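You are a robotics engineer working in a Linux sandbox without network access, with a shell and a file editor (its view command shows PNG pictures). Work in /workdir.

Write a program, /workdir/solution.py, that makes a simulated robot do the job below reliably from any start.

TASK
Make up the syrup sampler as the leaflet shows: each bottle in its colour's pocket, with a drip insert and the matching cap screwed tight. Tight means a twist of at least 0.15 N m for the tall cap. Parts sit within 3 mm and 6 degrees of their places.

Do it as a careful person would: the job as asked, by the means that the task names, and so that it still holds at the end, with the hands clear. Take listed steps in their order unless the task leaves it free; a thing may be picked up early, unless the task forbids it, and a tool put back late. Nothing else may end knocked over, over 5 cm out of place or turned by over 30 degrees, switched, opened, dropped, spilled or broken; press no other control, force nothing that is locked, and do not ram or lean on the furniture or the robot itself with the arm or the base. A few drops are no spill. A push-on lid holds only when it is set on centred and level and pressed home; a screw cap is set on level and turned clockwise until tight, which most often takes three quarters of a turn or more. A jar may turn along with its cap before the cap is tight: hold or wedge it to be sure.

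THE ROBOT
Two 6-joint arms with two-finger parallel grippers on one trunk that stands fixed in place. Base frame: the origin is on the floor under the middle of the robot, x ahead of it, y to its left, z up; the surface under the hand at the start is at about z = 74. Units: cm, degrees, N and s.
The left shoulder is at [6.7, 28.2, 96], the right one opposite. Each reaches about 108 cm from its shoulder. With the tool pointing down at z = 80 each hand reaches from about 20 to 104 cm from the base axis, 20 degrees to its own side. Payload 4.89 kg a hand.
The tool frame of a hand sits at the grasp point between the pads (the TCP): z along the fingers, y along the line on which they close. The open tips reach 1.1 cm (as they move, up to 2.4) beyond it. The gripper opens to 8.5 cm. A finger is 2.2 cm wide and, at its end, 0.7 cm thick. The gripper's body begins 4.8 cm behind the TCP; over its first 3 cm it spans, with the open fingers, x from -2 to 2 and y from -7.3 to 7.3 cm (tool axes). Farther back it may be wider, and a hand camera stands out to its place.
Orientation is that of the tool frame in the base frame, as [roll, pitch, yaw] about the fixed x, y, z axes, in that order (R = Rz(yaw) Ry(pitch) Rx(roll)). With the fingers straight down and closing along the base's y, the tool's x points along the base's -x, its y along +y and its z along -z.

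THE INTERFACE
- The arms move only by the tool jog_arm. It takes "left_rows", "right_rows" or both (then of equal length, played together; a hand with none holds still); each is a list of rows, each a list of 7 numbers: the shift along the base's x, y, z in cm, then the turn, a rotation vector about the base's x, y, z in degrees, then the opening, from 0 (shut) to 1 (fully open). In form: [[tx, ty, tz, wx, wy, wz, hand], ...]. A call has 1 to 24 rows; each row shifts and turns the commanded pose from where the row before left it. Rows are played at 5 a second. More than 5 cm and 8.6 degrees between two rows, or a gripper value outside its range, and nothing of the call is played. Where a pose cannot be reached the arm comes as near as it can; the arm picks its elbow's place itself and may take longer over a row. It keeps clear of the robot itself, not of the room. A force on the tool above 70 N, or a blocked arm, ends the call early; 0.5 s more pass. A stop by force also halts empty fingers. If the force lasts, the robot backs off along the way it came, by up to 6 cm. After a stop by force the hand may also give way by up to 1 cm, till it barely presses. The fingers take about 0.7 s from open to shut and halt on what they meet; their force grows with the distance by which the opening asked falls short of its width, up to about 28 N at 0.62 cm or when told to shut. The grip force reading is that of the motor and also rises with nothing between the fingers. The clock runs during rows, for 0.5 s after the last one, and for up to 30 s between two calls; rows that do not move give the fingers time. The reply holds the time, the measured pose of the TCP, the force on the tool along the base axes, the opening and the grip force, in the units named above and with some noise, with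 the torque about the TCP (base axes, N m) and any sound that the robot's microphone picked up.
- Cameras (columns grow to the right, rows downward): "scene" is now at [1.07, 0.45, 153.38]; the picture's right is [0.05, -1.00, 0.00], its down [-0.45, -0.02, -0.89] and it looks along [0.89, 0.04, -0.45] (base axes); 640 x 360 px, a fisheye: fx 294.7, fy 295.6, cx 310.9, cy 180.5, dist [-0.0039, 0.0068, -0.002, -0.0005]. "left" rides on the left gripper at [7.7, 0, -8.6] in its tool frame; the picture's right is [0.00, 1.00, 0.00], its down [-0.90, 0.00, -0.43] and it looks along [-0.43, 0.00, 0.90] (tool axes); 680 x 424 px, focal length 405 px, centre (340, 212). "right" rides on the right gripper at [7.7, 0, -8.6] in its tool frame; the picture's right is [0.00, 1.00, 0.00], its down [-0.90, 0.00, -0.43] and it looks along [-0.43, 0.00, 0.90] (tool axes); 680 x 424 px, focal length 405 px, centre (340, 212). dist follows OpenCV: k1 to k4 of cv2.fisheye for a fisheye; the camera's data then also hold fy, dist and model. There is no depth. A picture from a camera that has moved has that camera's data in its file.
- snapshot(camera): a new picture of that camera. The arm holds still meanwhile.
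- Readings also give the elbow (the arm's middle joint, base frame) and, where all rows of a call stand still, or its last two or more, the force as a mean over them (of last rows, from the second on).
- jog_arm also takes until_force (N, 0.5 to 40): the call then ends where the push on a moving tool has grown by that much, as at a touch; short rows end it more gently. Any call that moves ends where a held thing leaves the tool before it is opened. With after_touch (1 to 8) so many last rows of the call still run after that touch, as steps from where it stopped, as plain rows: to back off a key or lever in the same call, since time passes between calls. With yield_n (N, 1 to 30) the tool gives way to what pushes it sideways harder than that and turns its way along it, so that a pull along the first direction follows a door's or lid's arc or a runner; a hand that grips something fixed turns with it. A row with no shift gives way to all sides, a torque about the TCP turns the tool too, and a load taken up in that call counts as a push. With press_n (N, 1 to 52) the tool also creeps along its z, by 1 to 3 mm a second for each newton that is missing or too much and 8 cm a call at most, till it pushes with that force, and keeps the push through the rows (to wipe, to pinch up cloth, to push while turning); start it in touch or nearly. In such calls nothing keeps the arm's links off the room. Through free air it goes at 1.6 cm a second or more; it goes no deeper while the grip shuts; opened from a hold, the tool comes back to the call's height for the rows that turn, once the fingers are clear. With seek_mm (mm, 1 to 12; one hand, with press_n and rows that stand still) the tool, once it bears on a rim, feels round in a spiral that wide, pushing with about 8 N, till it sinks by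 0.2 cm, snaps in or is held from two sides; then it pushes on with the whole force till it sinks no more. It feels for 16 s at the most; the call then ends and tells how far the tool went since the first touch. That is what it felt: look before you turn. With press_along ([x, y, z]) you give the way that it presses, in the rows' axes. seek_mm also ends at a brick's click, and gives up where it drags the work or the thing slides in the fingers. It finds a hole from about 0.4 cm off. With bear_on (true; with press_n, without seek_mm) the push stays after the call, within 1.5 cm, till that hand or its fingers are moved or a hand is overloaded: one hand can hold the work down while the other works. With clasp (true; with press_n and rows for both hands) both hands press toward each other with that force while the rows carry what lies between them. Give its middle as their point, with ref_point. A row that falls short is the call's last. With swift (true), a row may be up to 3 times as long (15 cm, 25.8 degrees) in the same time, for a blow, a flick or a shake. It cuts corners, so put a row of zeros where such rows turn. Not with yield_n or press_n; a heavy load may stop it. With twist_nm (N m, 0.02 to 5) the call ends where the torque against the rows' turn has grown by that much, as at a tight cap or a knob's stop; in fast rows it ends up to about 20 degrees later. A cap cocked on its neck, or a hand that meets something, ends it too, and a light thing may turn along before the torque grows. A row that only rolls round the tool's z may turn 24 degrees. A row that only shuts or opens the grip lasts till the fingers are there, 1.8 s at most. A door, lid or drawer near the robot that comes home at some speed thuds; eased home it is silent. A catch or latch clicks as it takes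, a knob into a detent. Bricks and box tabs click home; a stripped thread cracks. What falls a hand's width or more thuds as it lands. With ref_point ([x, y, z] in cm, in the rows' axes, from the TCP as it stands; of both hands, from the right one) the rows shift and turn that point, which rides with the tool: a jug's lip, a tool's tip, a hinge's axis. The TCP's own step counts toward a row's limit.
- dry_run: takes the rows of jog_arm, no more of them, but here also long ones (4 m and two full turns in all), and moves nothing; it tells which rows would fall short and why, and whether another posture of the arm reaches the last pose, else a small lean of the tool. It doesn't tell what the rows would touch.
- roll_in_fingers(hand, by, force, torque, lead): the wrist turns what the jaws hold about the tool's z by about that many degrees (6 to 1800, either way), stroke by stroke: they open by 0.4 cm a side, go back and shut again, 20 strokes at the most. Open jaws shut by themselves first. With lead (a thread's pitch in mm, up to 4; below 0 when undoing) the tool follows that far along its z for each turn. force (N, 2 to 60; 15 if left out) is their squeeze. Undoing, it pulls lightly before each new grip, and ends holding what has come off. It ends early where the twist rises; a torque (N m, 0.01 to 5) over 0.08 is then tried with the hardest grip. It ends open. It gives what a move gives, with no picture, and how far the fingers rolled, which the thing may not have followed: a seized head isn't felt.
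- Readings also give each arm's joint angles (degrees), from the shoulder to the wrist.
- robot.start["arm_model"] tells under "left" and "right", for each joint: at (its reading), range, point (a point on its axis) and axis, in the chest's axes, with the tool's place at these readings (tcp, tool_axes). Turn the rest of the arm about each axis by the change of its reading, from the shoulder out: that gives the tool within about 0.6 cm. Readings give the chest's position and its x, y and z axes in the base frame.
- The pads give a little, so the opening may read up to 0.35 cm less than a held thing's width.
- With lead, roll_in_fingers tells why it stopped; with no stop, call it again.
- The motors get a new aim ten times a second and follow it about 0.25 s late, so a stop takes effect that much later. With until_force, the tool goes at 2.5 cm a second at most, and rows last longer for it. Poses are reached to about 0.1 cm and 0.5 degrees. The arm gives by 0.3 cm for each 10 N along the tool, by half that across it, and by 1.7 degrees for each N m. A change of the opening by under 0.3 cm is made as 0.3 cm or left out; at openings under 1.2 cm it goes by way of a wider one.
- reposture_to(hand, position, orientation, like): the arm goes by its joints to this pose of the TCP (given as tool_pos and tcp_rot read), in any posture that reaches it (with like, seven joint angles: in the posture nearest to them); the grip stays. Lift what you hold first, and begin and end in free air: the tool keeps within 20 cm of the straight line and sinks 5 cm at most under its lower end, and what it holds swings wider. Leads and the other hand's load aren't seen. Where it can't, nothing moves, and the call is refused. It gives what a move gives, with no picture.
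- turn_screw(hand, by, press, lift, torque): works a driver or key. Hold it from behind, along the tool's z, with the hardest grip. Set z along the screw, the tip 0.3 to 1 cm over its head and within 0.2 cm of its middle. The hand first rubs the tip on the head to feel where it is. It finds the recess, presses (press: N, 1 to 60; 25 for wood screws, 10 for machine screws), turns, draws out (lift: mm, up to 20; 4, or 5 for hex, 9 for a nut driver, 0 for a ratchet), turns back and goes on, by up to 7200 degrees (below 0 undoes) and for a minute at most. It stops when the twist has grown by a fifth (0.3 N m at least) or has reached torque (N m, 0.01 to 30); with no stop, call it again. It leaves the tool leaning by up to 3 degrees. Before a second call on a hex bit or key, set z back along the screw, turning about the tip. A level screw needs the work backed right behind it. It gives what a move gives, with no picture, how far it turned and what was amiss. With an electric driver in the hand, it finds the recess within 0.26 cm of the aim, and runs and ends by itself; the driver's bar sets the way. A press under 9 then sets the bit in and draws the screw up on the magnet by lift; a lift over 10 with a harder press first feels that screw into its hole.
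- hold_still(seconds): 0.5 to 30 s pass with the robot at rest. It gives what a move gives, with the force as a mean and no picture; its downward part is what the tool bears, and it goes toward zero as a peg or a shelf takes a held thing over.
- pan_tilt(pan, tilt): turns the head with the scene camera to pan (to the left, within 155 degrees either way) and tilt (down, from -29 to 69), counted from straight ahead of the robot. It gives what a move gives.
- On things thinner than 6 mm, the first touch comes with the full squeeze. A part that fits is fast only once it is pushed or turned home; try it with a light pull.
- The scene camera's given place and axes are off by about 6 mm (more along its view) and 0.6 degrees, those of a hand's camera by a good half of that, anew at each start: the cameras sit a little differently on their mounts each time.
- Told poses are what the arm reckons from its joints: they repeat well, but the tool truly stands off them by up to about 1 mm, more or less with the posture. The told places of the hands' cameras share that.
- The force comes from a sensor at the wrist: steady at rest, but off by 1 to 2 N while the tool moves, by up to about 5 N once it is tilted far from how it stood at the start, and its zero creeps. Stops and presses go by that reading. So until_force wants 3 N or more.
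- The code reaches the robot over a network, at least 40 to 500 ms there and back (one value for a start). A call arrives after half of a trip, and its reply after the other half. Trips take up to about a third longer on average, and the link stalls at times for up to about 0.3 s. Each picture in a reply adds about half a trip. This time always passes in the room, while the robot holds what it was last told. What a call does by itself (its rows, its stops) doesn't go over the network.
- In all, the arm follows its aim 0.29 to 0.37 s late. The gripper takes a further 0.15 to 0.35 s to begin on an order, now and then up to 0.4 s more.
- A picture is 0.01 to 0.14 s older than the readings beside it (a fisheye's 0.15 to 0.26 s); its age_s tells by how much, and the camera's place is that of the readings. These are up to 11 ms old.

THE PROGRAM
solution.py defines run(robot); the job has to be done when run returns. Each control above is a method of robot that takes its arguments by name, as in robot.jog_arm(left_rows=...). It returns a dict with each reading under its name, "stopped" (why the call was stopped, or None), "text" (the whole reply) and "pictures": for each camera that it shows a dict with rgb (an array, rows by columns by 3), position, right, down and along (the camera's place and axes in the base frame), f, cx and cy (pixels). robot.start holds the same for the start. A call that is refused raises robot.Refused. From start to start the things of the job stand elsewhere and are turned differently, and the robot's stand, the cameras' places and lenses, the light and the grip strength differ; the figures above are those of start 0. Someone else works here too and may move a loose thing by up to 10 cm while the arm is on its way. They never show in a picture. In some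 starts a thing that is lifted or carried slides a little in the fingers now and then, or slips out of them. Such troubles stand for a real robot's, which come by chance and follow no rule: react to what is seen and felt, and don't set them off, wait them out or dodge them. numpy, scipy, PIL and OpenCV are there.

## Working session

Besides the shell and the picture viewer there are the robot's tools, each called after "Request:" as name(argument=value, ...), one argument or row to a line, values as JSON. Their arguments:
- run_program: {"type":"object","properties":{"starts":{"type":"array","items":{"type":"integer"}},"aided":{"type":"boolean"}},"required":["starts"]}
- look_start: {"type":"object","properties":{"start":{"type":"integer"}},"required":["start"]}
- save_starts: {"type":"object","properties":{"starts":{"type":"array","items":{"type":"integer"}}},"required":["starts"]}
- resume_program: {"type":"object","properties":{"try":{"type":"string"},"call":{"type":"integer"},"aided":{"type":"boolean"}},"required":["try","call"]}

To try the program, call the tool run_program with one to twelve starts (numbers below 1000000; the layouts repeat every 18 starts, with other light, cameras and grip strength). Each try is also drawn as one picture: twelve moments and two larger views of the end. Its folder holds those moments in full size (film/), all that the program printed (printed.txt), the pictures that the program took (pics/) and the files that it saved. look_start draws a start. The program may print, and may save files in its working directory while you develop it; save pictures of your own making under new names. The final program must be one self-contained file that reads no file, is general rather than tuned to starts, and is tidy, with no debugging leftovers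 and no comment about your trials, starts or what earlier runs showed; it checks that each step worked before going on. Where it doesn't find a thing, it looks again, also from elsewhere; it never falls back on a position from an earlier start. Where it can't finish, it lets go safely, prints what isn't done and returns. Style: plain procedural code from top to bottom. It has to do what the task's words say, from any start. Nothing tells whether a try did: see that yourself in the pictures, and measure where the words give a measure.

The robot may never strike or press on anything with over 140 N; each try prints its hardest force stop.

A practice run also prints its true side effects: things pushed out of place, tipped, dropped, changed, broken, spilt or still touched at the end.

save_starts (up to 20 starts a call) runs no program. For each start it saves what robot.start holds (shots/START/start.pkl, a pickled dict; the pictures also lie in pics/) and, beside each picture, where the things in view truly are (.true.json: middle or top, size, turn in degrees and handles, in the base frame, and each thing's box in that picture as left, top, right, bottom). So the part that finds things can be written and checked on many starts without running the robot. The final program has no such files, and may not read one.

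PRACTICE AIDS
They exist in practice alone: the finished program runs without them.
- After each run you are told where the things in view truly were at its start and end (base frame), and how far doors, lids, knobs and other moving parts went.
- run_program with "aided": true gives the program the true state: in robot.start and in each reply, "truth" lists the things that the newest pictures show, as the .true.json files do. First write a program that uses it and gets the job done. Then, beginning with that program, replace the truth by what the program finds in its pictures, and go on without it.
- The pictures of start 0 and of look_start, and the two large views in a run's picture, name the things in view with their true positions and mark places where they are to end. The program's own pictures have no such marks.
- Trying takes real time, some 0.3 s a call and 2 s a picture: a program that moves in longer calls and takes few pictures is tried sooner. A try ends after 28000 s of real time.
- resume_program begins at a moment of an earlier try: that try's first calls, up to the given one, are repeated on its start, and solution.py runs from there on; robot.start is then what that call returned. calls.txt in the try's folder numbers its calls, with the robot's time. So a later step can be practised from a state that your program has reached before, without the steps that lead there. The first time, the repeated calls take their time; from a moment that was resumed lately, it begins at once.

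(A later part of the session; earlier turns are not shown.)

```bash
cd /workdir; cat src/20_find.py src/30_move.py
```

```text
# ---------------------------------------------------------------- finding things

def plan_view(views, name, centre, span, pitch, height, others=()):
    """A square of places at one height, how much they look like name, and in how many views they show."""
    steps = np.arange(-span, span + pitch / 2, pitch)
    points = grid(centre[0] + steps, centre[1] + steps, [height])
    total = count = 0
    for view in views:
        seen = in_sight(view, points, others)
        total, count = total + seen * sample(view['maps'][name], project(view, points)), count + seen
    size = len(steps), len(steps)
    return points.reshape(*size, 3), (total / np.maximum(count, 1)).reshape(size), count.reshape(size)


def find_flat(kind, views, centre, span):
    """The board or the caddy: the oblong of its size that best covers its colour, then fitted."""
    half = SHAPES[kind]['corners'].max(0)
    points, heat, count = plan_view(views, kind, centre, span + half[0], 0.5, TABLE + half[2])
    signed = ((heat - 0.3) * (count > 0)).astype(np.float32)
    allowed = np.abs(points[..., :2] - centre[:2]).max(-1) <= span
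    steps = np.arange(-20, 20.1, 0.5)
    trials = []
    for yaw in range(0, 180, 3):
        inside = (np.abs(grid(steps, steps, [0]) @ turn(UP, yaw)) <= half).all(1).reshape(len(steps), -1)
        cover = cv2.filter2D(signed, -1, (inside / inside.sum()).astype(np.float32), borderType=cv2.BORDER_CONSTANT) * allowed
        trials.append((cover.max(), yaw, points.reshape(-1, 3)[cover.argmax()]))
    cover, yaw, spot = max(trials, key=lambda trial: trial[0])
    if cover < 0.15:
        return None
    things = [rested(kind, spot + shift * turn(UP, yaw)[:, 0], TABLE, yaw + flip) for flip in (0, 180) for shift in (-2, 0, 2)]
    for thing in things:
        fit([thing], views, [3, 3, 1e-3, 1e-3, 1e-3, 8], reaches=(1.5, 1.5, 1, 0.6, 0.3, 0.15))
    return max(things, key=lambda thing: support(thing, views))


def find_rings(board, views, others):
    """The row of insert holders along one side of a board, if it has one."""
    rows = [[make_thing('ring', placed(board, [x, y, 0.8]), board['R']) for x in (-11, -5.5, 0, 5.5, 11)] for y in (-5.5, 5.5)]
    return [ring for row in rows if np.median([support(ring, views, others) for ring in row]) > 0.3 for ring in row]


def contrast(thing, views, shifts, depth, others=()):
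    """For each shift of a thing: how much more it looks like itself just inside its outline than outside."""
    total, length = np.zeros(len(shifts)), 10.0
    for view in views:
        at, _, normals, signs, lengths = outline(thing, view, others)
        weights = signs * lengths
        pixels = project(view, at + shifts[:, None])
        across = normals * depth * view['f'] / np.linalg.norm(middle(thing) - camera(view)[0])
        like = likeness(view, thing)
        step = np.clip(sample(like, pixels - across) - sample(like, pixels + across), -1, 1)
        total += (step * sample(view['free'], pixels)) @ weights
        length += np.abs(weights).sum()
    return total / length


def find_leaflet(views, centre):
    """The standing leaflet behind the work place, by the bright outline of its front."""
    best = rested('leaflet', centre, TABLE, 0)
    for span, pitch, yaws in ((20, 1.25, range(-24, 25, 4)), (2, 0.5, range(-3, 4))):
        steps = np.arange(-span, span + 0.1, pitch)
        shifts, trials = grid(steps, steps, [0]), []
        for yaw in yaws:
            thing = make_thing('leaflet', best['p'], turn(UP, yaw) @ best['R'])
            scores = contrast(thing, views, shifts, 0.8 * pitch)
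            trials.append((scores.max(), dict(thing, p=thing['p'] + shifts[scores.argmax()])))
        best = max(trials, key=lambda trial: trial[0])[1]
    fit([best], views, [1, 1, 1e-3, 1e-3, 1e-3, 2])
    return best if support(best, views) > 0.3 else None


def floors(spot, others):
    """The heights on which a part at this spot may rest."""
    heights = {TABLE}
    for other in others:
        if other['kind'] in ('board', 'caddy'):
            half = other['shape']['corners'].max(0)
            outside = (np.abs((spot - other['p']) @ other['R'])[:2] - half[:2]).max()
            if outside < 1.5:
                heights.add(TABLE + half[2])
            if outside < -2:
                heights.discard(TABLE)
    return heights


def settle(thing, others):
    """Set a part that is all but upright, or all but on a floor, exactly so."""
    centre, axis = middle(thing), thing['R'][:, 2]
    if abs(axis[2]) > 0.995:
        thing['R'] = axes_along(np.sign(axis[2]) * UP, thing['R'][:, 1])
        thing['p'] = centre - thing['R'] @ thing['shape']['middle']
    lowest = placed(thing, thing['shape']['corners'])[:, 2].min()
    drop = min((lowest - floor for floor in floors(centre, others)), key=abs)
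    thing['p'] = thing['p'] - drop * (abs(drop) < 0.3) * UP


def right_way_round(cap, views, others):
    """Above zero if a cap's groove and its dark opening show at the ends where its pose has them."""
    evidence, heights = 0.0, np.arange(0.1, 3.01, 0.025)
    for view in views:
        eye = camera(view)[0]
        side = lathe((1.42, 0))
        facing = unit(side @ cap['R'].T) @ unit(eye - middle(cap))
        side = side[(facing > max(0.2, 0.6 * facing.max())) & in_sight(view, placed(cap, side + 1.55 * UP), others)]
        if len(side):
            profile = sample(view['rgb'], project(view, placed(cap, side + heights[:, None, None] * UP))).sum(2).mean(1)
            dip = (np.minimum(profile[:-8], profile[8:]) - profile[4:-4]) / (profile.mean() + 1)
            evidence += dip[-18:].max() - dip[:18].max()
        for height, sign in ((0, 1), (3.1, -1)):
            inner, rim = (placed(cap, lathe((radius, height))) for radius in (0.6, 1.27))
            facing = -sign * unit(eye - rim.mean(0)) @ cap['R'][:, 2]
            if facing > 0.1 and in_sight(view, inner, others).mean() > 0.7:
                inner, rim = (np.median(sample(view['rgb'], project(view, points)).sum(1)) for points in (inner, rim))
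                evidence += sign * facing * np.clip(0.82 - inner / (rim + 1), -0.2, 0.3)
    return evidence


def merit(thing, views, others):
    """How well a pose explains the views: about 0.8 for a clear part, near 0 for none."""
    return (support(thing, views, others) + contrast(thing, views, np.zeros((1, 3)), 0.15, others)[0]) / 2


def best_pose(kind, colour, spot, views, others):
    """The resting pose near a spot that explains the views best."""
    span, pitch = {'bottle': (3, 0.5), 'cap': (1.2, 0.3), 'insert': (0.9, 0.18)}[kind]
    steps = np.arange(-span, span + 0.01, pitch)
    shifts = grid(steps, steps, [0])
    hiding = [other for other in others if other['kind'] != 'board']
    trials = []
    for tilt, roll, period in RESTS[kind]:
        for floor in floors(spot, others):
            for yaw in range(0, period, 15):
                thing = rested(kind, spot, floor, yaw, tilt, roll, colour)
                scores = contrast(thing, views, shifts, pitch, hiding)
                trials.append((scores.max(), dict(thing, p=thing['p'] + shifts[scores.argmax()])))
    trials.sort(key=lambda trial: -trial[0])
    if trials[0][0] < 0.15:
        return None
    chosen = []
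    for score, thing in trials:
        if score > 0.7 * trials[0][0] and len(chosen) < 6 and all(
                angle_between(thing['R'][:, 2], other['R'][:, 2]) > 35 or abs(middle(thing)[2] - middle(other)[2]) > 0.3 for other in chosen):
            chosen.append(thing)
    for thing in chosen:
        fit([thing], views, [1, 1, 0.1, 2, 2, 20], hiding)
        thing['merit'] = merit(thing, views, hiding)
    best = max(chosen, key=lambda thing: thing['merit'])
    leaning = dict(best)
    fit([leaning], views, [1, 1, 0.5, 20, 20, 20], hiding, reaches=(0.8, 0.8, 0.8, 0.5, 0.5, 0.3, 0.15, 0.08))
    leaning['merit'] = merit(leaning, views, hiding)
    if leaning['merit'] > best['merit'] + 0.1:
        best = leaning
    if kind == 'cap' and right_way_round(best, views, hiding) < 0:
        best.update(p=placed(best, [0, 0, 3.1]), R=best['R'] * [1, -1, -1])
        fit([best], views, [1, 1, 0.1, 2, 2, 20], hiding, reaches=(0.15, 0.08))
    return best


def hue_of(points, views, others):
    """The most colourful hue that the views show at some points, or None."""
    colours = np.vstack([sample(view['rgb'], project(view, points[in_sight(view, points, others)])) for view in views])
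    if len(colours) < 4:
        return None
    hsv = cv2.cvtColor(colours[None], cv2.COLOR_RGB2HSV)[0]
    hues = hsv[hsv[:, 1] * hsv[:, 2] >= np.median(hsv[:, 1] * hsv[:, 2]), 0]
    return hues[np.abs(wrap(hues[:, None] - hues)).sum(1).argmin()]


def label_colour(bottle, views, others):
    band = grid([1.85], np.linspace(-1.1, 1.1, 9), [5.3, 5.5, 5.7])
    hue = hue_of(placed(bottle, np.vstack([band @ turn(UP, a).T for a in range(0, 360, 90)])), views, [*others, bottle])
    return None if hue is None else min(HUES, key=lambda colour: abs(wrap(hue - HUES[colour])))


def find_parts(views, centre, span, others):
    """Bottles, caps and inserts around a centre that the other things don't account for."""
    found = []
    for kind, colour in [('bottle', None)] + [('cap', colour) for colour in HUES] + [('insert', None)]:
        name, height, blur = {'bottle': ('bottle', 2.8, 1.2), 'cap': (colour, 1.8, 0.7), 'insert': ('insert', 1.5, 0.45)}[kind]
        hiding = [other for other in others + found if other['kind'] != 'board']
        points, heat, count = plan_view(views, name, centre, span, 0.3, TABLE + height, hiding)
        heat = ndimage.gaussian_filter(heat * (count >= min(2, len(views))), blur / 0.3)
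        peaks = (heat == ndimage.maximum_filter(heat, 7)) & (heat > 0.3)
        for spot in points[peaks][np.argsort(-heat[peaks])][:10]:
            if any(distance(other, spot) < 0.2 for other in others + found):
                continue
            thing = best_pose(kind, colour, spot, views, others + found)
            if thing and thing['merit'] > LEAST_MERIT[kind] and all(distance(other, middle(thing)) > 0.3 for other in hiding + found):
                if kind == 'bottle':
                    thing['colour'] = label_colour(thing, views, hiding)
                found.append(thing)
    return found


# ---------------------------------------------------------------- arms

def arm_base(hand):
    return np.array([6, 42.0 * SIDE[hand], 96])


def arm_pose(hand, p, z):
    """For a TCP and tool direction: the wrist's last link, the arm's side direction, and how far it stretches."""
    wrist = p - 24.2 * z - arm_base(hand)
    heading = np.arctan2(wrist[1], wrist[0]) + np.arcsin(13.4 * SIDE[hand] / max(np.hypot(*wrist[:2]), 14))
    across = np.array([-np.sin(heading), np.cos(heading), 0])
    link = unit(np.cross(z, across))
    return link, across, np.linalg.norm(np.cross(wrist - 10 * link, across))


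def stretch(hand, p, z=-UP):
    return arm_pose(hand, p, z)[2]


def roll_of(hand, p, R):
    """The turn of the last joint, clockwise as seen along the tool."""
    link = arm_pose(hand, p, R[:, 2])[0]
    return np.degrees(np.arctan2(np.cross(R[:, 0], link) @ R[:, 2], -link @ R[:, 0]))


def tool_axes(hand, p, z, roll):
    x = turn(z, roll) @ -arm_pose(hand, p, z)[0]
    return np.array([x, np.cross(z, x), z]).T


def reachable(hand, p, R):
    return 30 < stretch(hand, p, R[:, 2]) < 80.6 and abs(roll_of(hand, p, R)) < 171


@lru_cache(maxsize=None)
def hand_points(opening):
    """Points all over the hand in the tool's axes, each with the room it needs around it."""
    points = []
    for solid, pitch, room in zip(finger_solids(opening), (0.4, 0.4, 0.7, 0.7, 1.2, 1.2), (0, 0, 0, 0, 0.2, 0.2)):
        edges = {tuple(sorted(face[[k - 1, k]])) for face in ConvexHull(solid).simplices for k in range(3)}
        points += [[*at, room] for edge in edges for at, _ in edge_samples(*solid[list(edge)], pitch)]
        points += [[*corner, room] for corner in solid]
    points += [[*at, 0.3] for at in grid([-2, 0, 2], np.arange(-3, 3.1), [-4.9])]
    points += [[0, 0, z, 4.4] for z in (-10.5, -13, -16, -19)]
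    points += [[8.3, -0.7, -10, 2.2], [8.3, 0.7, -10, 2.2], [5.5, 0, -11, 2.2]]
    return np.array(points)


def scene(*without):
    """Everything that is known to be on the table."""
    things = S['fixed'] + [S['caddy']] + list(S['seated'].values()) + S['loose']
    return [thing for thing in things if thing and all(thing is not other for other in without)]


def gap(points, room, others, floor):
    """The least free space, up to 3 cm, between points and a floor or other things."""
    least = min(3.0, (points[:, 2] - room).min() - floor)
    for other in others:
        extra = 0.7 * (other['kind'] == 'leaflet')
        near = np.linalg.norm(points - middle(other), axis=1) - room < other['shape']['radius'] + least + extra
        if near.any():
            least = min(least, (distance(other, points[near]) - room[near]).min() - extra)
    return least


def clearance(hand, p, R, opening, others, held=None, floor=TABLE):
    """Free space around the hand and wrist at a pose, and around what the hand holds."""
    link, across, _ = arm_pose(hand, p, R[:, 2])
    wrist = p - 24.2 * R[:, 2]
    joints = [wrist, wrist - 5 * link] + [wrist - 10 * link + SIDE[hand] * along * across for along in (0, 6, 13)]
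    spots = hand_points(round(opening, 1))
    points, room = np.vstack([p + spots[:, :3] @ R.T, joints]), np.r_[spots[:, 3], np.full(5, 8.0)]
    if held:
        load = p + placed(held, held['shape']['at'][::3]) @ R.T
        points, room = np.vstack([points, load]), np.r_[room, np.zeros(len(load))]
    return gap(points, room, others + S['keep_out'], floor)


def reading(hand, name):
    return np.array(S['reply'][f'{hand}_{name}'], float)


def measured(hand):
    return reading(hand, 'tool_pos'), Rotation.from_euler('xyz', reading(hand, 'tcp_rot'), degrees=True).as_matrix()


def path(hand, start, goal, step):
    """Poses from one to another, a row apart, with the last joint turning evenly inside its range."""
    (p0, R0), (p1, R1) = start, goal
    roll0, roll1 = roll_of(hand, p0, R0), roll_of(hand, p1, R1)
    shift, lean = np.linalg.norm(p1 - p0), angle_between(R0[:, 2], R1[:, 2])
    limit = 23 if shift < 1e-3 and lean < 1e-2 else 8.3
    count = max(1, int(np.ceil(shift / step)), int(angle_between(R0[:, 0], R1[:, 0]) / limit))
    while True:
        poses = []
        for t in np.arange(1, count + 1) / count:
            p = p0 + t * (p1 - p0)
            poses.append((p, tool_axes(hand, p, unit(R0[:, 2] + t * (R1[:, 2] - R0[:, 2])), roll0 + t * (roll1 - roll0))))
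        frames = Rotation.from_matrix([R0] + [R for _, R in poses])
        largest = np.degrees((frames[1:] * frames[:-1].inv()).magnitude().max())
        if largest < limit:
            return poses
        count = max(count + 1, int(count * largest / limit))


def follow(hand, poses, **stops):
    """Play poses as rows. Returns why the robot stopped early, or None."""
    for first in range(0, len(poses), 24):
        rows, (p, R) = [], S['aim'][hand]
        for goal_p, goal_R in poses[first:first + 24]:
            spin = Rotation.from_matrix(goal_R @ R.T).as_rotvec(degrees=True)
            rows.append([*(goal_p - p).tolist(), *spin.tolist(), S['grip'][hand]])
            p, R = goal_p, goal_R
        S['reply'] = S['robot'].jog_arm(**{hand + '_rows': rows}, **stops)
        true_p, true_R = measured(hand)
        off = Rotation.from_matrix(true_R @ R.T).as_rotvec(degrees=True)
        astray = np.linalg.norm(true_p - p) > 1.0 or np.linalg.norm(off) > 4
        S['aim'][hand] = (true_p, true_R) if S['reply']['stopped'] or astray else (p, R)
        stopped = S['reply']['stopped'] or astray and 'the arm fell short of its pose'
        if stopped and S['held'][hand]:
            S['reply'] = S['robot'].hold_still(seconds=0.5)
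        if S['held'][hand] and reading(hand, 'opening') < S['held'][hand]['width'] / 2:
            S['held'][hand] = None
            raise Setback('the part slipped out of the fingers')
        if stopped:
            return stopped
    return None


def glide(hand, poses):
    """Play poses that lie in free air."""
    stopped = follow(hand, poses)
    if stopped:
        raise Setback(stopped)


def rise(hand, by, step=1.0, **stops):
    """Go straight up or down."""
    p, R = S['aim'][hand]
    return follow(hand, path(hand, (p, R), (p + by * UP, R), step), **stops)


def set_fingers(hand, opening):
    S['grip'][hand] = float(min(opening / 8.45, 1))
    follow(hand, [S['aim'][hand]] * 2)


def lifted(hand, pose, height):
    """A pose raised to a height, and drawn in toward the shoulder as far as the arm needs that."""
    p, R = np.r_[pose[0][:2], height], pose[1]
    while stretch(hand, p, R[:, 2]) > 80.6 and np.hypot(*(p - arm_base(hand))[:2]) > 40:
        p = p - unit((p - arm_base(hand)) * [1, 1, 0])
    return p, tool_axes(hand, p, R[:, 2], roll_of(hand, *pose))


def travel(hand, p, R, opening=None):
    """Go up, across and down to a pose, no higher than needed. Empty fingers may change their opening on the way."""
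    start, held, others = S['aim'][hand], S['held'][hand], scene()
    widths = {float(reading(hand, 'opening')), opening or float(reading(hand, 'opening'))}
    lowest = max(start[0][2], p[2], TABLE + 15 if not held and np.linalg.norm(p - start[0]) > 12 else 0)

    def room(pose):
        if stretch(hand, pose[0], pose[1][:, 2]) > 81:
            return -1
        return min(clearance(hand, *pose, width, others, held) for width in widths)

    for height in np.arange(lowest, TABLE + 46, 1.5):
        up, over = lifted(hand, start, height), lifted(hand, (p, R), height)
        slanted = [pose for low, high in ((start, up), ((p, R), over)) if np.linalg.norm((high[0] - low[0])[:2]) > 0.1
                   for pose in path(hand, low, high, 1.5)]
        if all(room(pose) > 0.9 for pose in [up] + path(hand, up, over, 1.5)) and all(room(pose) > 0 for pose in slanted):
            break
    else:
        raise Setback('there is no free way for the hand')
    legs = [path(hand, a, b, step) + [b] if np.abs(a[0] - b[0]).max() + np.abs(a[1] - b[1]).max() > 1e-3 else []
            for a, b, step in ((start, up, 2), (up, over, 3 if held else 4.5), (over, (p, R), 2))]
    if opening:
        glide(hand, legs.pop(0))
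        S['grip'][hand] = float(min(opening / 8.45, 1))
    glide(hand, sum(legs, []) or [(p, R)])
    if opening and abs(reading(hand, 'opening') - opening) > 0.3:
        set_fingers(hand, opening)


def park(hand):
    """Take a hand out of the other's way, high up beside the work place."""
    p = np.array([42, 52.0 * SIDE[hand], TABLE + 40])
    if np.linalg.norm(S['aim'][hand][0] - p) > 3:
        travel(hand, p, tool_axes(hand, p, -UP, 0))


def take_turn(hand):
    """Leave the work place to one hand."""
    for other in SIDE:
        if other != hand:
            park(other)
    S['turn'] = hand
```

```bash
cd /workdir; cat src/40_look.py src/50_plan.py
```

```text
# ---------------------------------------------------------------- looking

def snap(hand):
    picture = S['robot'].snapshot(camera=hand)['pictures'][hand]
    return make_view(hand, picture, *measured(hand), float(reading(hand, 'opening')))


def look_from(hand, x, y, lean):
    """A wide view from high up, with the tool leaning forward."""
    p, z = np.array([x, y, TABLE + 40]), turn([0, 1, 0], -lean) @ -UP
    travel(hand, p, np.array([np.cross([0, 1, 0], z), [0, 1, 0], z]).T, 8.5)
    return snap(hand)


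def look_around(hand, centre, height, rolls=(-110, 0, 110)):
    """Views of a place from several sides, with the open hand about so high above it."""
    if roll_of(hand, *S['aim'][hand]) > np.mean(rolls):
        rolls = rolls[::-1]
    level = np.cross(unit((centre - arm_base(hand)) * [1, 1, 0]), UP)
    for extra, lean in sorted(grid([0, 3, 6, 10, 15], range(0, 50, 6), [0])[:, :2].tolist(), key=lambda e: 2 * e[0] + e[1]):
        z = turn(level, lean) @ -UP
        p = centre - z * (height + extra)
        poses = [(p + max(0, 0.3 * height - 5) * R[:, 0], R) for R in (tool_axes(hand, p, z, roll) for roll in rolls)]
        if all(reachable(hand, *pose) and clearance(hand, *pose, 8.5, scene()) > 1.2 for pose in poses):
            break
    else:
        raise Setback('there is no room to look at the place')
    views = []
    for pose in poses:
        travel(hand, *pose, 8.5)
        views.append(snap(hand))
    return views


def shift_caddy(caddy):
    """Take a new pose for the caddy, and carry what sits in it along."""
    old = S['caddy']
    for thing in S['seated'].values():
        spin = caddy['R'] @ old['R'].T
        thing.update(p=caddy['p'] + spin @ (thing['p'] - old['p']), R=spin @ thing['R'])
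    S['caddy'] = caddy


def track_caddy(views, others=()):
    """Refit the caddy where it is believed to be. False if it isn't there."""
    caddy = dict(S['caddy'])
    hiding = [thing for thing in scene(S['caddy']) if thing['kind'] != 'board'] + list(others)
    fit([caddy], views, [0.5, 0.5, 1e-3, 1e-3, 1e-3, 2], hiding)
    if support(caddy, views, hiding) < 0.6:
        return False
    shift_caddy(caddy)
    return True


def seek_caddy(hand):
    """Find the caddy anew from high up, from more places if need be."""
    for x, y, lean in ((50, 8, 12), (48, 8 + 15 * SIDE[hand], 5), (60, 8, 15), (48, 8 - 12 * SIDE[hand], 5)):
        view = look_from(hand, x, y, lean)
        caddy = find_flat('caddy', [view], np.array([72, 8, TABLE]), 30)
        if caddy and support(caddy, [view]) > (0.4 if S['seated'] else 0.55):
            if S['seated'] and caddy['R'][:, 0] @ S['caddy']['R'][:, 0] < 0:
                caddy['R'] = caddy['R'] * [-1, -1, 1]
            shift_caddy(caddy)
            return view
    raise Setback('the caddy is not to be seen')


def calibrate(hand):
    """Find the caddy, and from views all round it how the camera really sits on this hand."""
    for _ in range(4):
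        views = [seek_caddy(hand)]
        if not S['leaflet']:
            views.append(look_from(hand, 54, 8, 28))
            S['leaflet'] = find_leaflet(views, np.array([105, 5, TABLE]))
            S['fixed'] += [S['leaflet']] if S['leaflet'] else []
        views += look_around(hand, placed(S['caddy'], 3.4 * UP), 16)
        caddy, mount = dict(S['caddy']), S['mount'][hand]
        fit([caddy], views, [2, 2, 1e-3, 1e-3, 1e-3, 5], reaches=(1.2, 1.2, 1.2, 0.8, 0.5, 0.3, 0.3, 0.15, 0.15, 0.08), calibrate=True)
        if min(support(caddy, [view]) for view in views[-3:]) > 0.7:
            S['blur'][hand] = 3
            shift_caddy(caddy)
            if S['leaflet']:
                fit([S['leaflet']], views, [1, 1, 1e-3, 1e-3, 1e-3, 2], [caddy], reaches=(1, 0.5, 0.3))
            return views[-3:]
        S['mount'][hand] = mount
    raise Setback('the views of the caddy do not agree')


def read_pockets(views):
    """The colour of each pocket, from the patch beside it."""
    patch = grid(np.linspace(-1.4, 1.4, 8), [-2.7, -2.5], [3.42])
    hues = [hue_of(placed(S['caddy'], patch + [x, 0, 0]), views, []) for x in POCKETS[:, 0]]
    cost = [[90 if hue is None else abs(wrap(hue - HUES[colour])) for colour in HUES] for hue in hues]
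    return [list(HUES)[i] for i in linear_sum_assignment(cost)[1]]


def refresh_parts(views, centre, span):
    """Bring the loose parts around a centre up to date with new views."""
    steady = scene(*S['loose'])
    hiding = [thing for thing in steady if thing['kind'] != 'board']
    found, unseen = find_parts(views, centre, span, steady), []
    for old in S['loose']:
        others = hiding + [thing for thing in S['loose'] + found if distance(thing, middle(old)) > 0.3]
        shown = sum(in_sight(view, placed(old, old['shape']['corners'][::4]), others).mean() for view in views)
        if shown < 0.5 * len(views) or np.abs(middle(old) - centre)[:2].max() > span:
            unseen.append(old)
        else:
            again = dict(old)
            fit([again], views, [0.3, 0.3, 0.1, 3, 3, 5], others)
            again['merit'] = merit(again, views, others) - 0.05
            if again['merit'] > LEAST_MERIT[old['kind']]:
                found.append(again)
    S['loose'] = []
    for thing in found:
        thing['views'] = views
        settle(thing, steady)
    for thing in sorted(found, key=lambda thing: -thing['merit']) + unseen:
        alike = [other for other in S['loose'] if other['kind'] == thing['kind']]
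        if all(distance(other, middle(thing)) > 0.3 for other in S['loose']) and len(alike) < 6 and not (
                thing['kind'] == 'cap' and any(other['colour'] == thing['colour'] for other in alike)):
            S['loose'].append(thing)


def survey_board(hand):
    """Find this hand's board, what stands on it, and the parts around it."""
    for x, y in ((48, 32), (52, 42), (44, 20)):
        view = look_from(hand, x, y * SIDE[hand], 3)
        board = find_flat('board', [view], np.array([72, 32 * SIDE[hand], TABLE]), 24)
        if board:
            break
    else:
        raise Setback('a board is not to be seen')
    views = [view] + look_around(hand, board['p'], 31)
    board = find_flat('board', views, board['p'], 12) or board
    S['boards'][hand] = [board] + find_rings(board, views[1:], [])
    S['fixed'] = sum(S['boards'].values(), []) + [S['leaflet']] * bool(S['leaflet'])
    if hand == 'left':
        back = placed(board, board['shape']['corners'])[:, 0].max()
        clutter = make_shape([grid([back + 8.5, back + 30], board['p'][1] + [-12, 12], [TABLE, TABLE + 8.5])], pitch=50)
        S['keep_out'] = [dict(kind='clutter', shape=clutter, p=np.zeros(3), R=np.eye(3))]
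    refresh_parts(views, board['p'], 30)


def check_caddy(hand):
    """Make sure from above where the caddy is."""
    for attempt in range(3):
        if attempt or not S['caddy']:
            seek_caddy(hand)
        views = look_around(hand, placed(S['caddy'], 3.4 * UP), 20, (-90, 90))
        if track_caddy(views):
            return views
    raise Setback('the caddy is not where it seemed to be')


def in_world(held, p, R):
    """A held part where it is with the tool at this pose."""
    return dict(held, p=p + R @ held['p'], R=R @ held['R'])


def check_held(hand, view):
    """Measure how the part sits in the fingers. False if the view doesn't make that out."""
    held = S['held'][hand]
    if held['kind'] == 'insert':
        view = dict(view, maps=dict(insert=view['maps']['ring']))
    believed, trials = in_world(held, view['p'], view['R']), []
    starts = sorted(grid([0, -0.5, 0.5], [0, 0.5, 1.1, -0.5], [0, -12, 12, -28, 28]).tolist(), key=lambda s: np.abs(s) @ [1, 1, 0.04])
    for dx, dz, tilt in starts:
        spin = turn(view['R'][:, 1], tilt)
        pivot = view['p'] + 1.5 * view['R'][:, 2]
        part = dict(believed, p=pivot + spin @ (believed['p'] - pivot) + view['R'] @ [dx, 0, dz], R=spin @ believed['R'])
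        fit([part], [view], [0.3, 0.05, 0.15, 0.5, 4, 0.5], axes=view['R'], reaches=(0.3, 0.3, 0.15, 0.15, 0.08))
        trials.append((support(part, [view]), part))
        if trials[-1][0] > HELD_SUPPORT[held['kind']][1]:
            break
    score, part = max(trials, key=lambda trial: trial[0] + 0.03 * (trial is trials[0]))
    if score < HELD_SUPPORT[held['kind']][0]:
        return False
    if held['kind'] == 'cap' and right_way_round(part, [view], []) < -0.08:
        part.update(p=placed(part, 3.1 * UP), R=part['R'] * [1, -1, -1])
    if held['kind'] == 'bottle':
        held['colour'] = label_colour(part, [view], []) or held['colour']
    held.update(p=(part['p'] - view['p']) @ view['R'], R=view['R'].T @ part['R'])
    return True


# ---------------------------------------------------------------- planning

@lru_cache(maxsize=None)
def holds(kind):
    """The ways to hold a thing, each as its pose in the tool's axes."""
    found = []
    for height, width, roll, bite, cost in GRIPS[kind]:
        fingers = dict(shape=make_shape(finger_solids(width + 0.3), pitch=9), p=np.zeros(3), R=np.eye(3))
        for slant, aside, _ in grid(range(-150, 151, 10), [0, -0.5, 0.5] if kind == 'insert' else [0], [0]):
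            R = turn([0, 1, 0], 180 + slant) @ turn(UP, roll)
            held = make_thing(kind, [aside, 0, finger_reach(width) - bite] - height * R[:, 2], R)
            if distance(fingers, placed(held, held['shape']['at'])).min() > 0.12:
                found.append(dict(held, width=width, cost=cost + abs(aside)))
    return found


def slant_of(held):
    return angle_between(held['R'][:, 2], -UP)


def ready(held, leeway=1):
    """Whether a part is held so that it can go straight into its place."""
    return slant_of(held) < MOST_SLANT[held['kind']] + leeway and held['width'] == GRIPS[held['kind']][0][1]


def pose_for(held, foot, axes):
    """The tool's pose that brings a held part to a place, with the pads closing along the given y axis."""
    R = axes @ axes_along(held['R'][:, 2], np.array([0, 1.0, 0])).T
    return foot - R @ held['p'], R


def strain(hand, p, R):
    """How awkward a pose is for the arm."""
    return ((angle_between(R[:, 2], -UP) / 45) ** 2 + abs(roll_of(hand, p, R)) / 300
            + 0.15 * max(0, stretch(hand, p, R[:, 2]) - 76))


def tightness(hand, p, R, opening, held, others):
    """How cramped the fingers are at a pose, shut and open, and on the way up from it; inf if they don't fit."""
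    below = [other for other in others if other['kind'] in ('board', 'ring')]
    beside = [other for other in others if other['kind'] not in ('board', 'ring')]
    over = min(clearance(hand, p, R, width, below) for width in (held['width'], opening))
    if over < 0.14:
        return np.inf
    around = clearance(hand, p, R, held['width'], beside, floor=0)
    for lift in (0, 1.5, 3, 6):
        if around < 0.12:
            break
        around = min(around, clearance(hand, p + lift * UP, R, opening, beside, floor=0))
    tips = hand_points(round(opening, 1))[:, :3] @ R.T
    if around < 0.12 or min(distance(in_world(held, -lift * UP, R), tips).min() for lift in (0.7, 1.4, 2.5, 4)) < 0.12:
        return np.inf
    return 5 * max(0, 0.5 - over) + 3 * max(0, 1 - around) + 0.2 * (3 - around)


def grasps(hand, part, others, charge, count=1):
    """The best few grasps of a part. charge tells the extra cost of a hold, inf if it is of no use."""
    kind, axis = part['kind'], part['R'][:, 2]
    if kind in ('bottle', 'caddy'):
        axes = part['R']
    else:
        axes = axes_along(axis, np.cross(UP, axis) if abs(axis[2]) < 0.999 else np.array([0, 1.0, 0]))
    turned = np.array([axes @ turn(UP, roll) for roll in range(0, 360, {'bottle': 90, 'caddy': 180}.get(kind, 15))])
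    failed = [R for spot, R in S['failed'] if np.linalg.norm(spot - middle(part)) < 1.5]
    options, found = [], []
    for held in holds(kind):
        extra, frames = held['cost'] + charge(held), turned @ held['R'].T
        for R in frames[(frames[:, 2, 2] < -0.45) & (np.abs(frames[:, 2, 1]) < 0.3) & (extra < np.inf)]:
            p = part['p'] - R @ held['p']
            if reachable(hand, p, R) and reachable(hand, p + 4 * UP, R):
                repeats = sum(abs(R[:, 1] @ old[:, 1]) > 0.9 and R[:, 2] @ old[:, 2] > 0.98 for old in failed)
                options.append(dict(hand=hand, held=held, p=p, R=R, cost=extra + strain(hand, p, R) + 8 * abs(R[2, 1]) + 2 * repeats))
    for grasp in sorted(options, key=lambda grasp: grasp['cost']):
        if len(found) >= count and grasp['cost'] >= found[count - 1]['cost']:
            break
        trials = [(extra + tightness(hand, grasp['p'], grasp['R'], grasp['held']['width'] + play, grasp['held'], others), play)
                  for extra, play in ((0, 1.3), (1, 0.7))]
        cost, play = min(trials)
        if cost < np.inf:
            found.append(dict(grasp, cost=grasp['cost'] + cost, opening=grasp['held']['width'] + play))
            found.sort(key=lambda grasp: grasp['cost'])
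    return found[:count]


def on_table(points, margin):
    """Which points lie at most so far outside the area that the two boards span."""
    corners = np.vstack([placed(things[0], things[0]['shape']['corners']) for things in S['boards'].values()])
    sides = ConvexHull(corners[:, :2]).equations
    return (points[..., :2] @ sides[:, :2].T + sides[:, 2]).max(-1) < margin


def free_spots(hands, near, others):
    """Roomy level places within easy reach of the hands, each with its height, the best first."""
    spots = grid(np.arange(44, 96, 2), np.arange(-56, 66, 2), [TABLE])
    level = on_table(spots, -4)
    for board in (things[0] for things in S['boards'].values()):
        outside = (np.abs((spots - board['p']) @ board['R'])[:, :2] - [16, 11]).max(1)
        spots[outside < 0, 2] += 0.8
        level &= np.abs(outside) > 5
    spots = spots[level]
    room = np.min([distance(other, spots + 0.5 * UP) for other in others if other['kind'] != 'board'], 0)
    cost = 0.04 * np.linalg.norm(spots - near, axis=1) - np.minimum(room, 10)
    for hand in hands:
        cost += 0.3 * np.maximum(0, np.linalg.norm((spots - arm_base(hand))[:, :2], axis=1) - 72)
    chosen = []
    for spot in spots[room > 3][np.argsort(cost[room > 3])]:
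        if len(chosen) < 4 and all(np.linalg.norm(spot - other) > 7 for other in chosen):
            chosen.append(spot)
    return chosen


def landing_cost(held, tilt):
    """How badly a hold suits putting the part down at a tilt, for the lean of the hand and its room over the table."""
    costs = [np.inf]
    for sign in (-1, 1):
        p, R = pose_for(held, np.zeros(3), turn([0, 1, 0], sign * tilt))
        part, points = in_world(held, p, R), hand_points(round(held['width'], 1))
        over = (p[2] + points[:, :3] @ R[2] - points[:, 3]).min() - placed(part, part['shape']['corners'])[:, 2].min()
        if R[2, 2] < -0.45 and over > 0.15:
            costs.append((angle_between(R[:, 2], -UP) / 45) ** 2 + 5 * max(0, 0.5 - over))
    return min(costs)


def landings(hand, held, tilt, users, near, others):
    """Ways to put a held part down at a tilt, a few for each free spot."""
    for spot in free_spots({hand, *users[:1]}, near, others):
        options = []
        for yaw, sign, _ in grid(range(0, 360, 30), [-1, 1] if tilt else [1], [0]):
            p, R = pose_for(held, np.zeros(3), turn(UP, yaw) @ turn([0, 1, 0], sign * tilt))
            part = in_world(held, p, R)
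            shift = spot - np.r_[middle(part)[:2], placed(part, part['shape']['corners'])[:, 2].min()]
            p, part = p + shift, dict(part, p=part['p'] + shift)
            if R[2, 2] < -0.44 and reachable(hand, p, R) and reachable(hand, p + 4 * UP, R):
                away = part['R'][:, 2] @ unit((spot - arm_base(users[0])) * [1, 1, 0])
                cost = strain(hand, p, R) + away + tightness(hand, p, R, held['width'] + 1.3, held, others)
                if cost < np.inf and min(distance(other, placed(part, part['shape']['corners'])).min()
                                         for other in others if other['kind'] != 'board') > 1:
                    options.append(dict(p=p, R=R, part=part, cost=cost))
        yield from sorted(options, key=lambda landing: landing['cost'])[:2]


def plan(part, users, relays, others):
    """The grasp that begins to get a part ready in one of the users' hands, putting it down so many times on the way."""
    if not relays:
        for hand in users:
            for grasp in grasps(hand, part, others, lambda held: slant_of(held) / 15 if ready(held) else np.inf):
                return grasp
        return None
    for hand in sorted(SIDE, key=lambda hand: hand != users[0]):
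        for tilt in PUT_DOWN[part['kind']]:
            for grasp in grasps(hand, part, others, lambda held: landing_cost(held, tilt), 3):
                for landing in islice(landings(hand, grasp['held'], tilt, users, part['p'], others), 3):
                    if plan(landing['part'], users, relays - 1, others):
                        return grasp
    return None


def pocket_stretch(hand, caddy):
    """How far an arm stretches to work over each pocket."""
    return np.array([stretch(hand, np.r_[pocket[:2], TABLE + 19]) for pocket in placed(caddy, POCKETS)])


def caddy_places(caddy, others):
    """Free places for the caddy, first those near it where both hands reach all pockets with ease."""
    spots = grid(np.arange(52, 84, 1.5), np.arange(-14, 18, 1.5), [TABLE])
    rim = SHAPES['caddy']['at'][::4] * [1, 1, 0] + 0.4 * UP
    options = []
    for spin in range(-90, 90, 10):
        R = turn(UP, spin) @ caddy['R']
        points = spots[:, None] + rim @ R.T
        free = on_table(points, 5).all(1) & on_table(spots, -3)
        for other in others:
            free[free] = distance(other, points[free]).min(1) > {'board': 1.2, 'leaflet': 11}.get(other['kind'], 2.5)
        for spot in spots[free]:
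            thing = dict(caddy, p=spot, R=R)
            worst = max(pocket_stretch(hand, thing).max() for hand in SIDE)
            options.append((3 * max(0, worst - 76.5) + 0.2 * np.linalg.norm(spot - caddy['p']) + abs(spin) / 30, thing))
    return [thing for _, thing in sorted(options, key=lambda option: option[0])]
```

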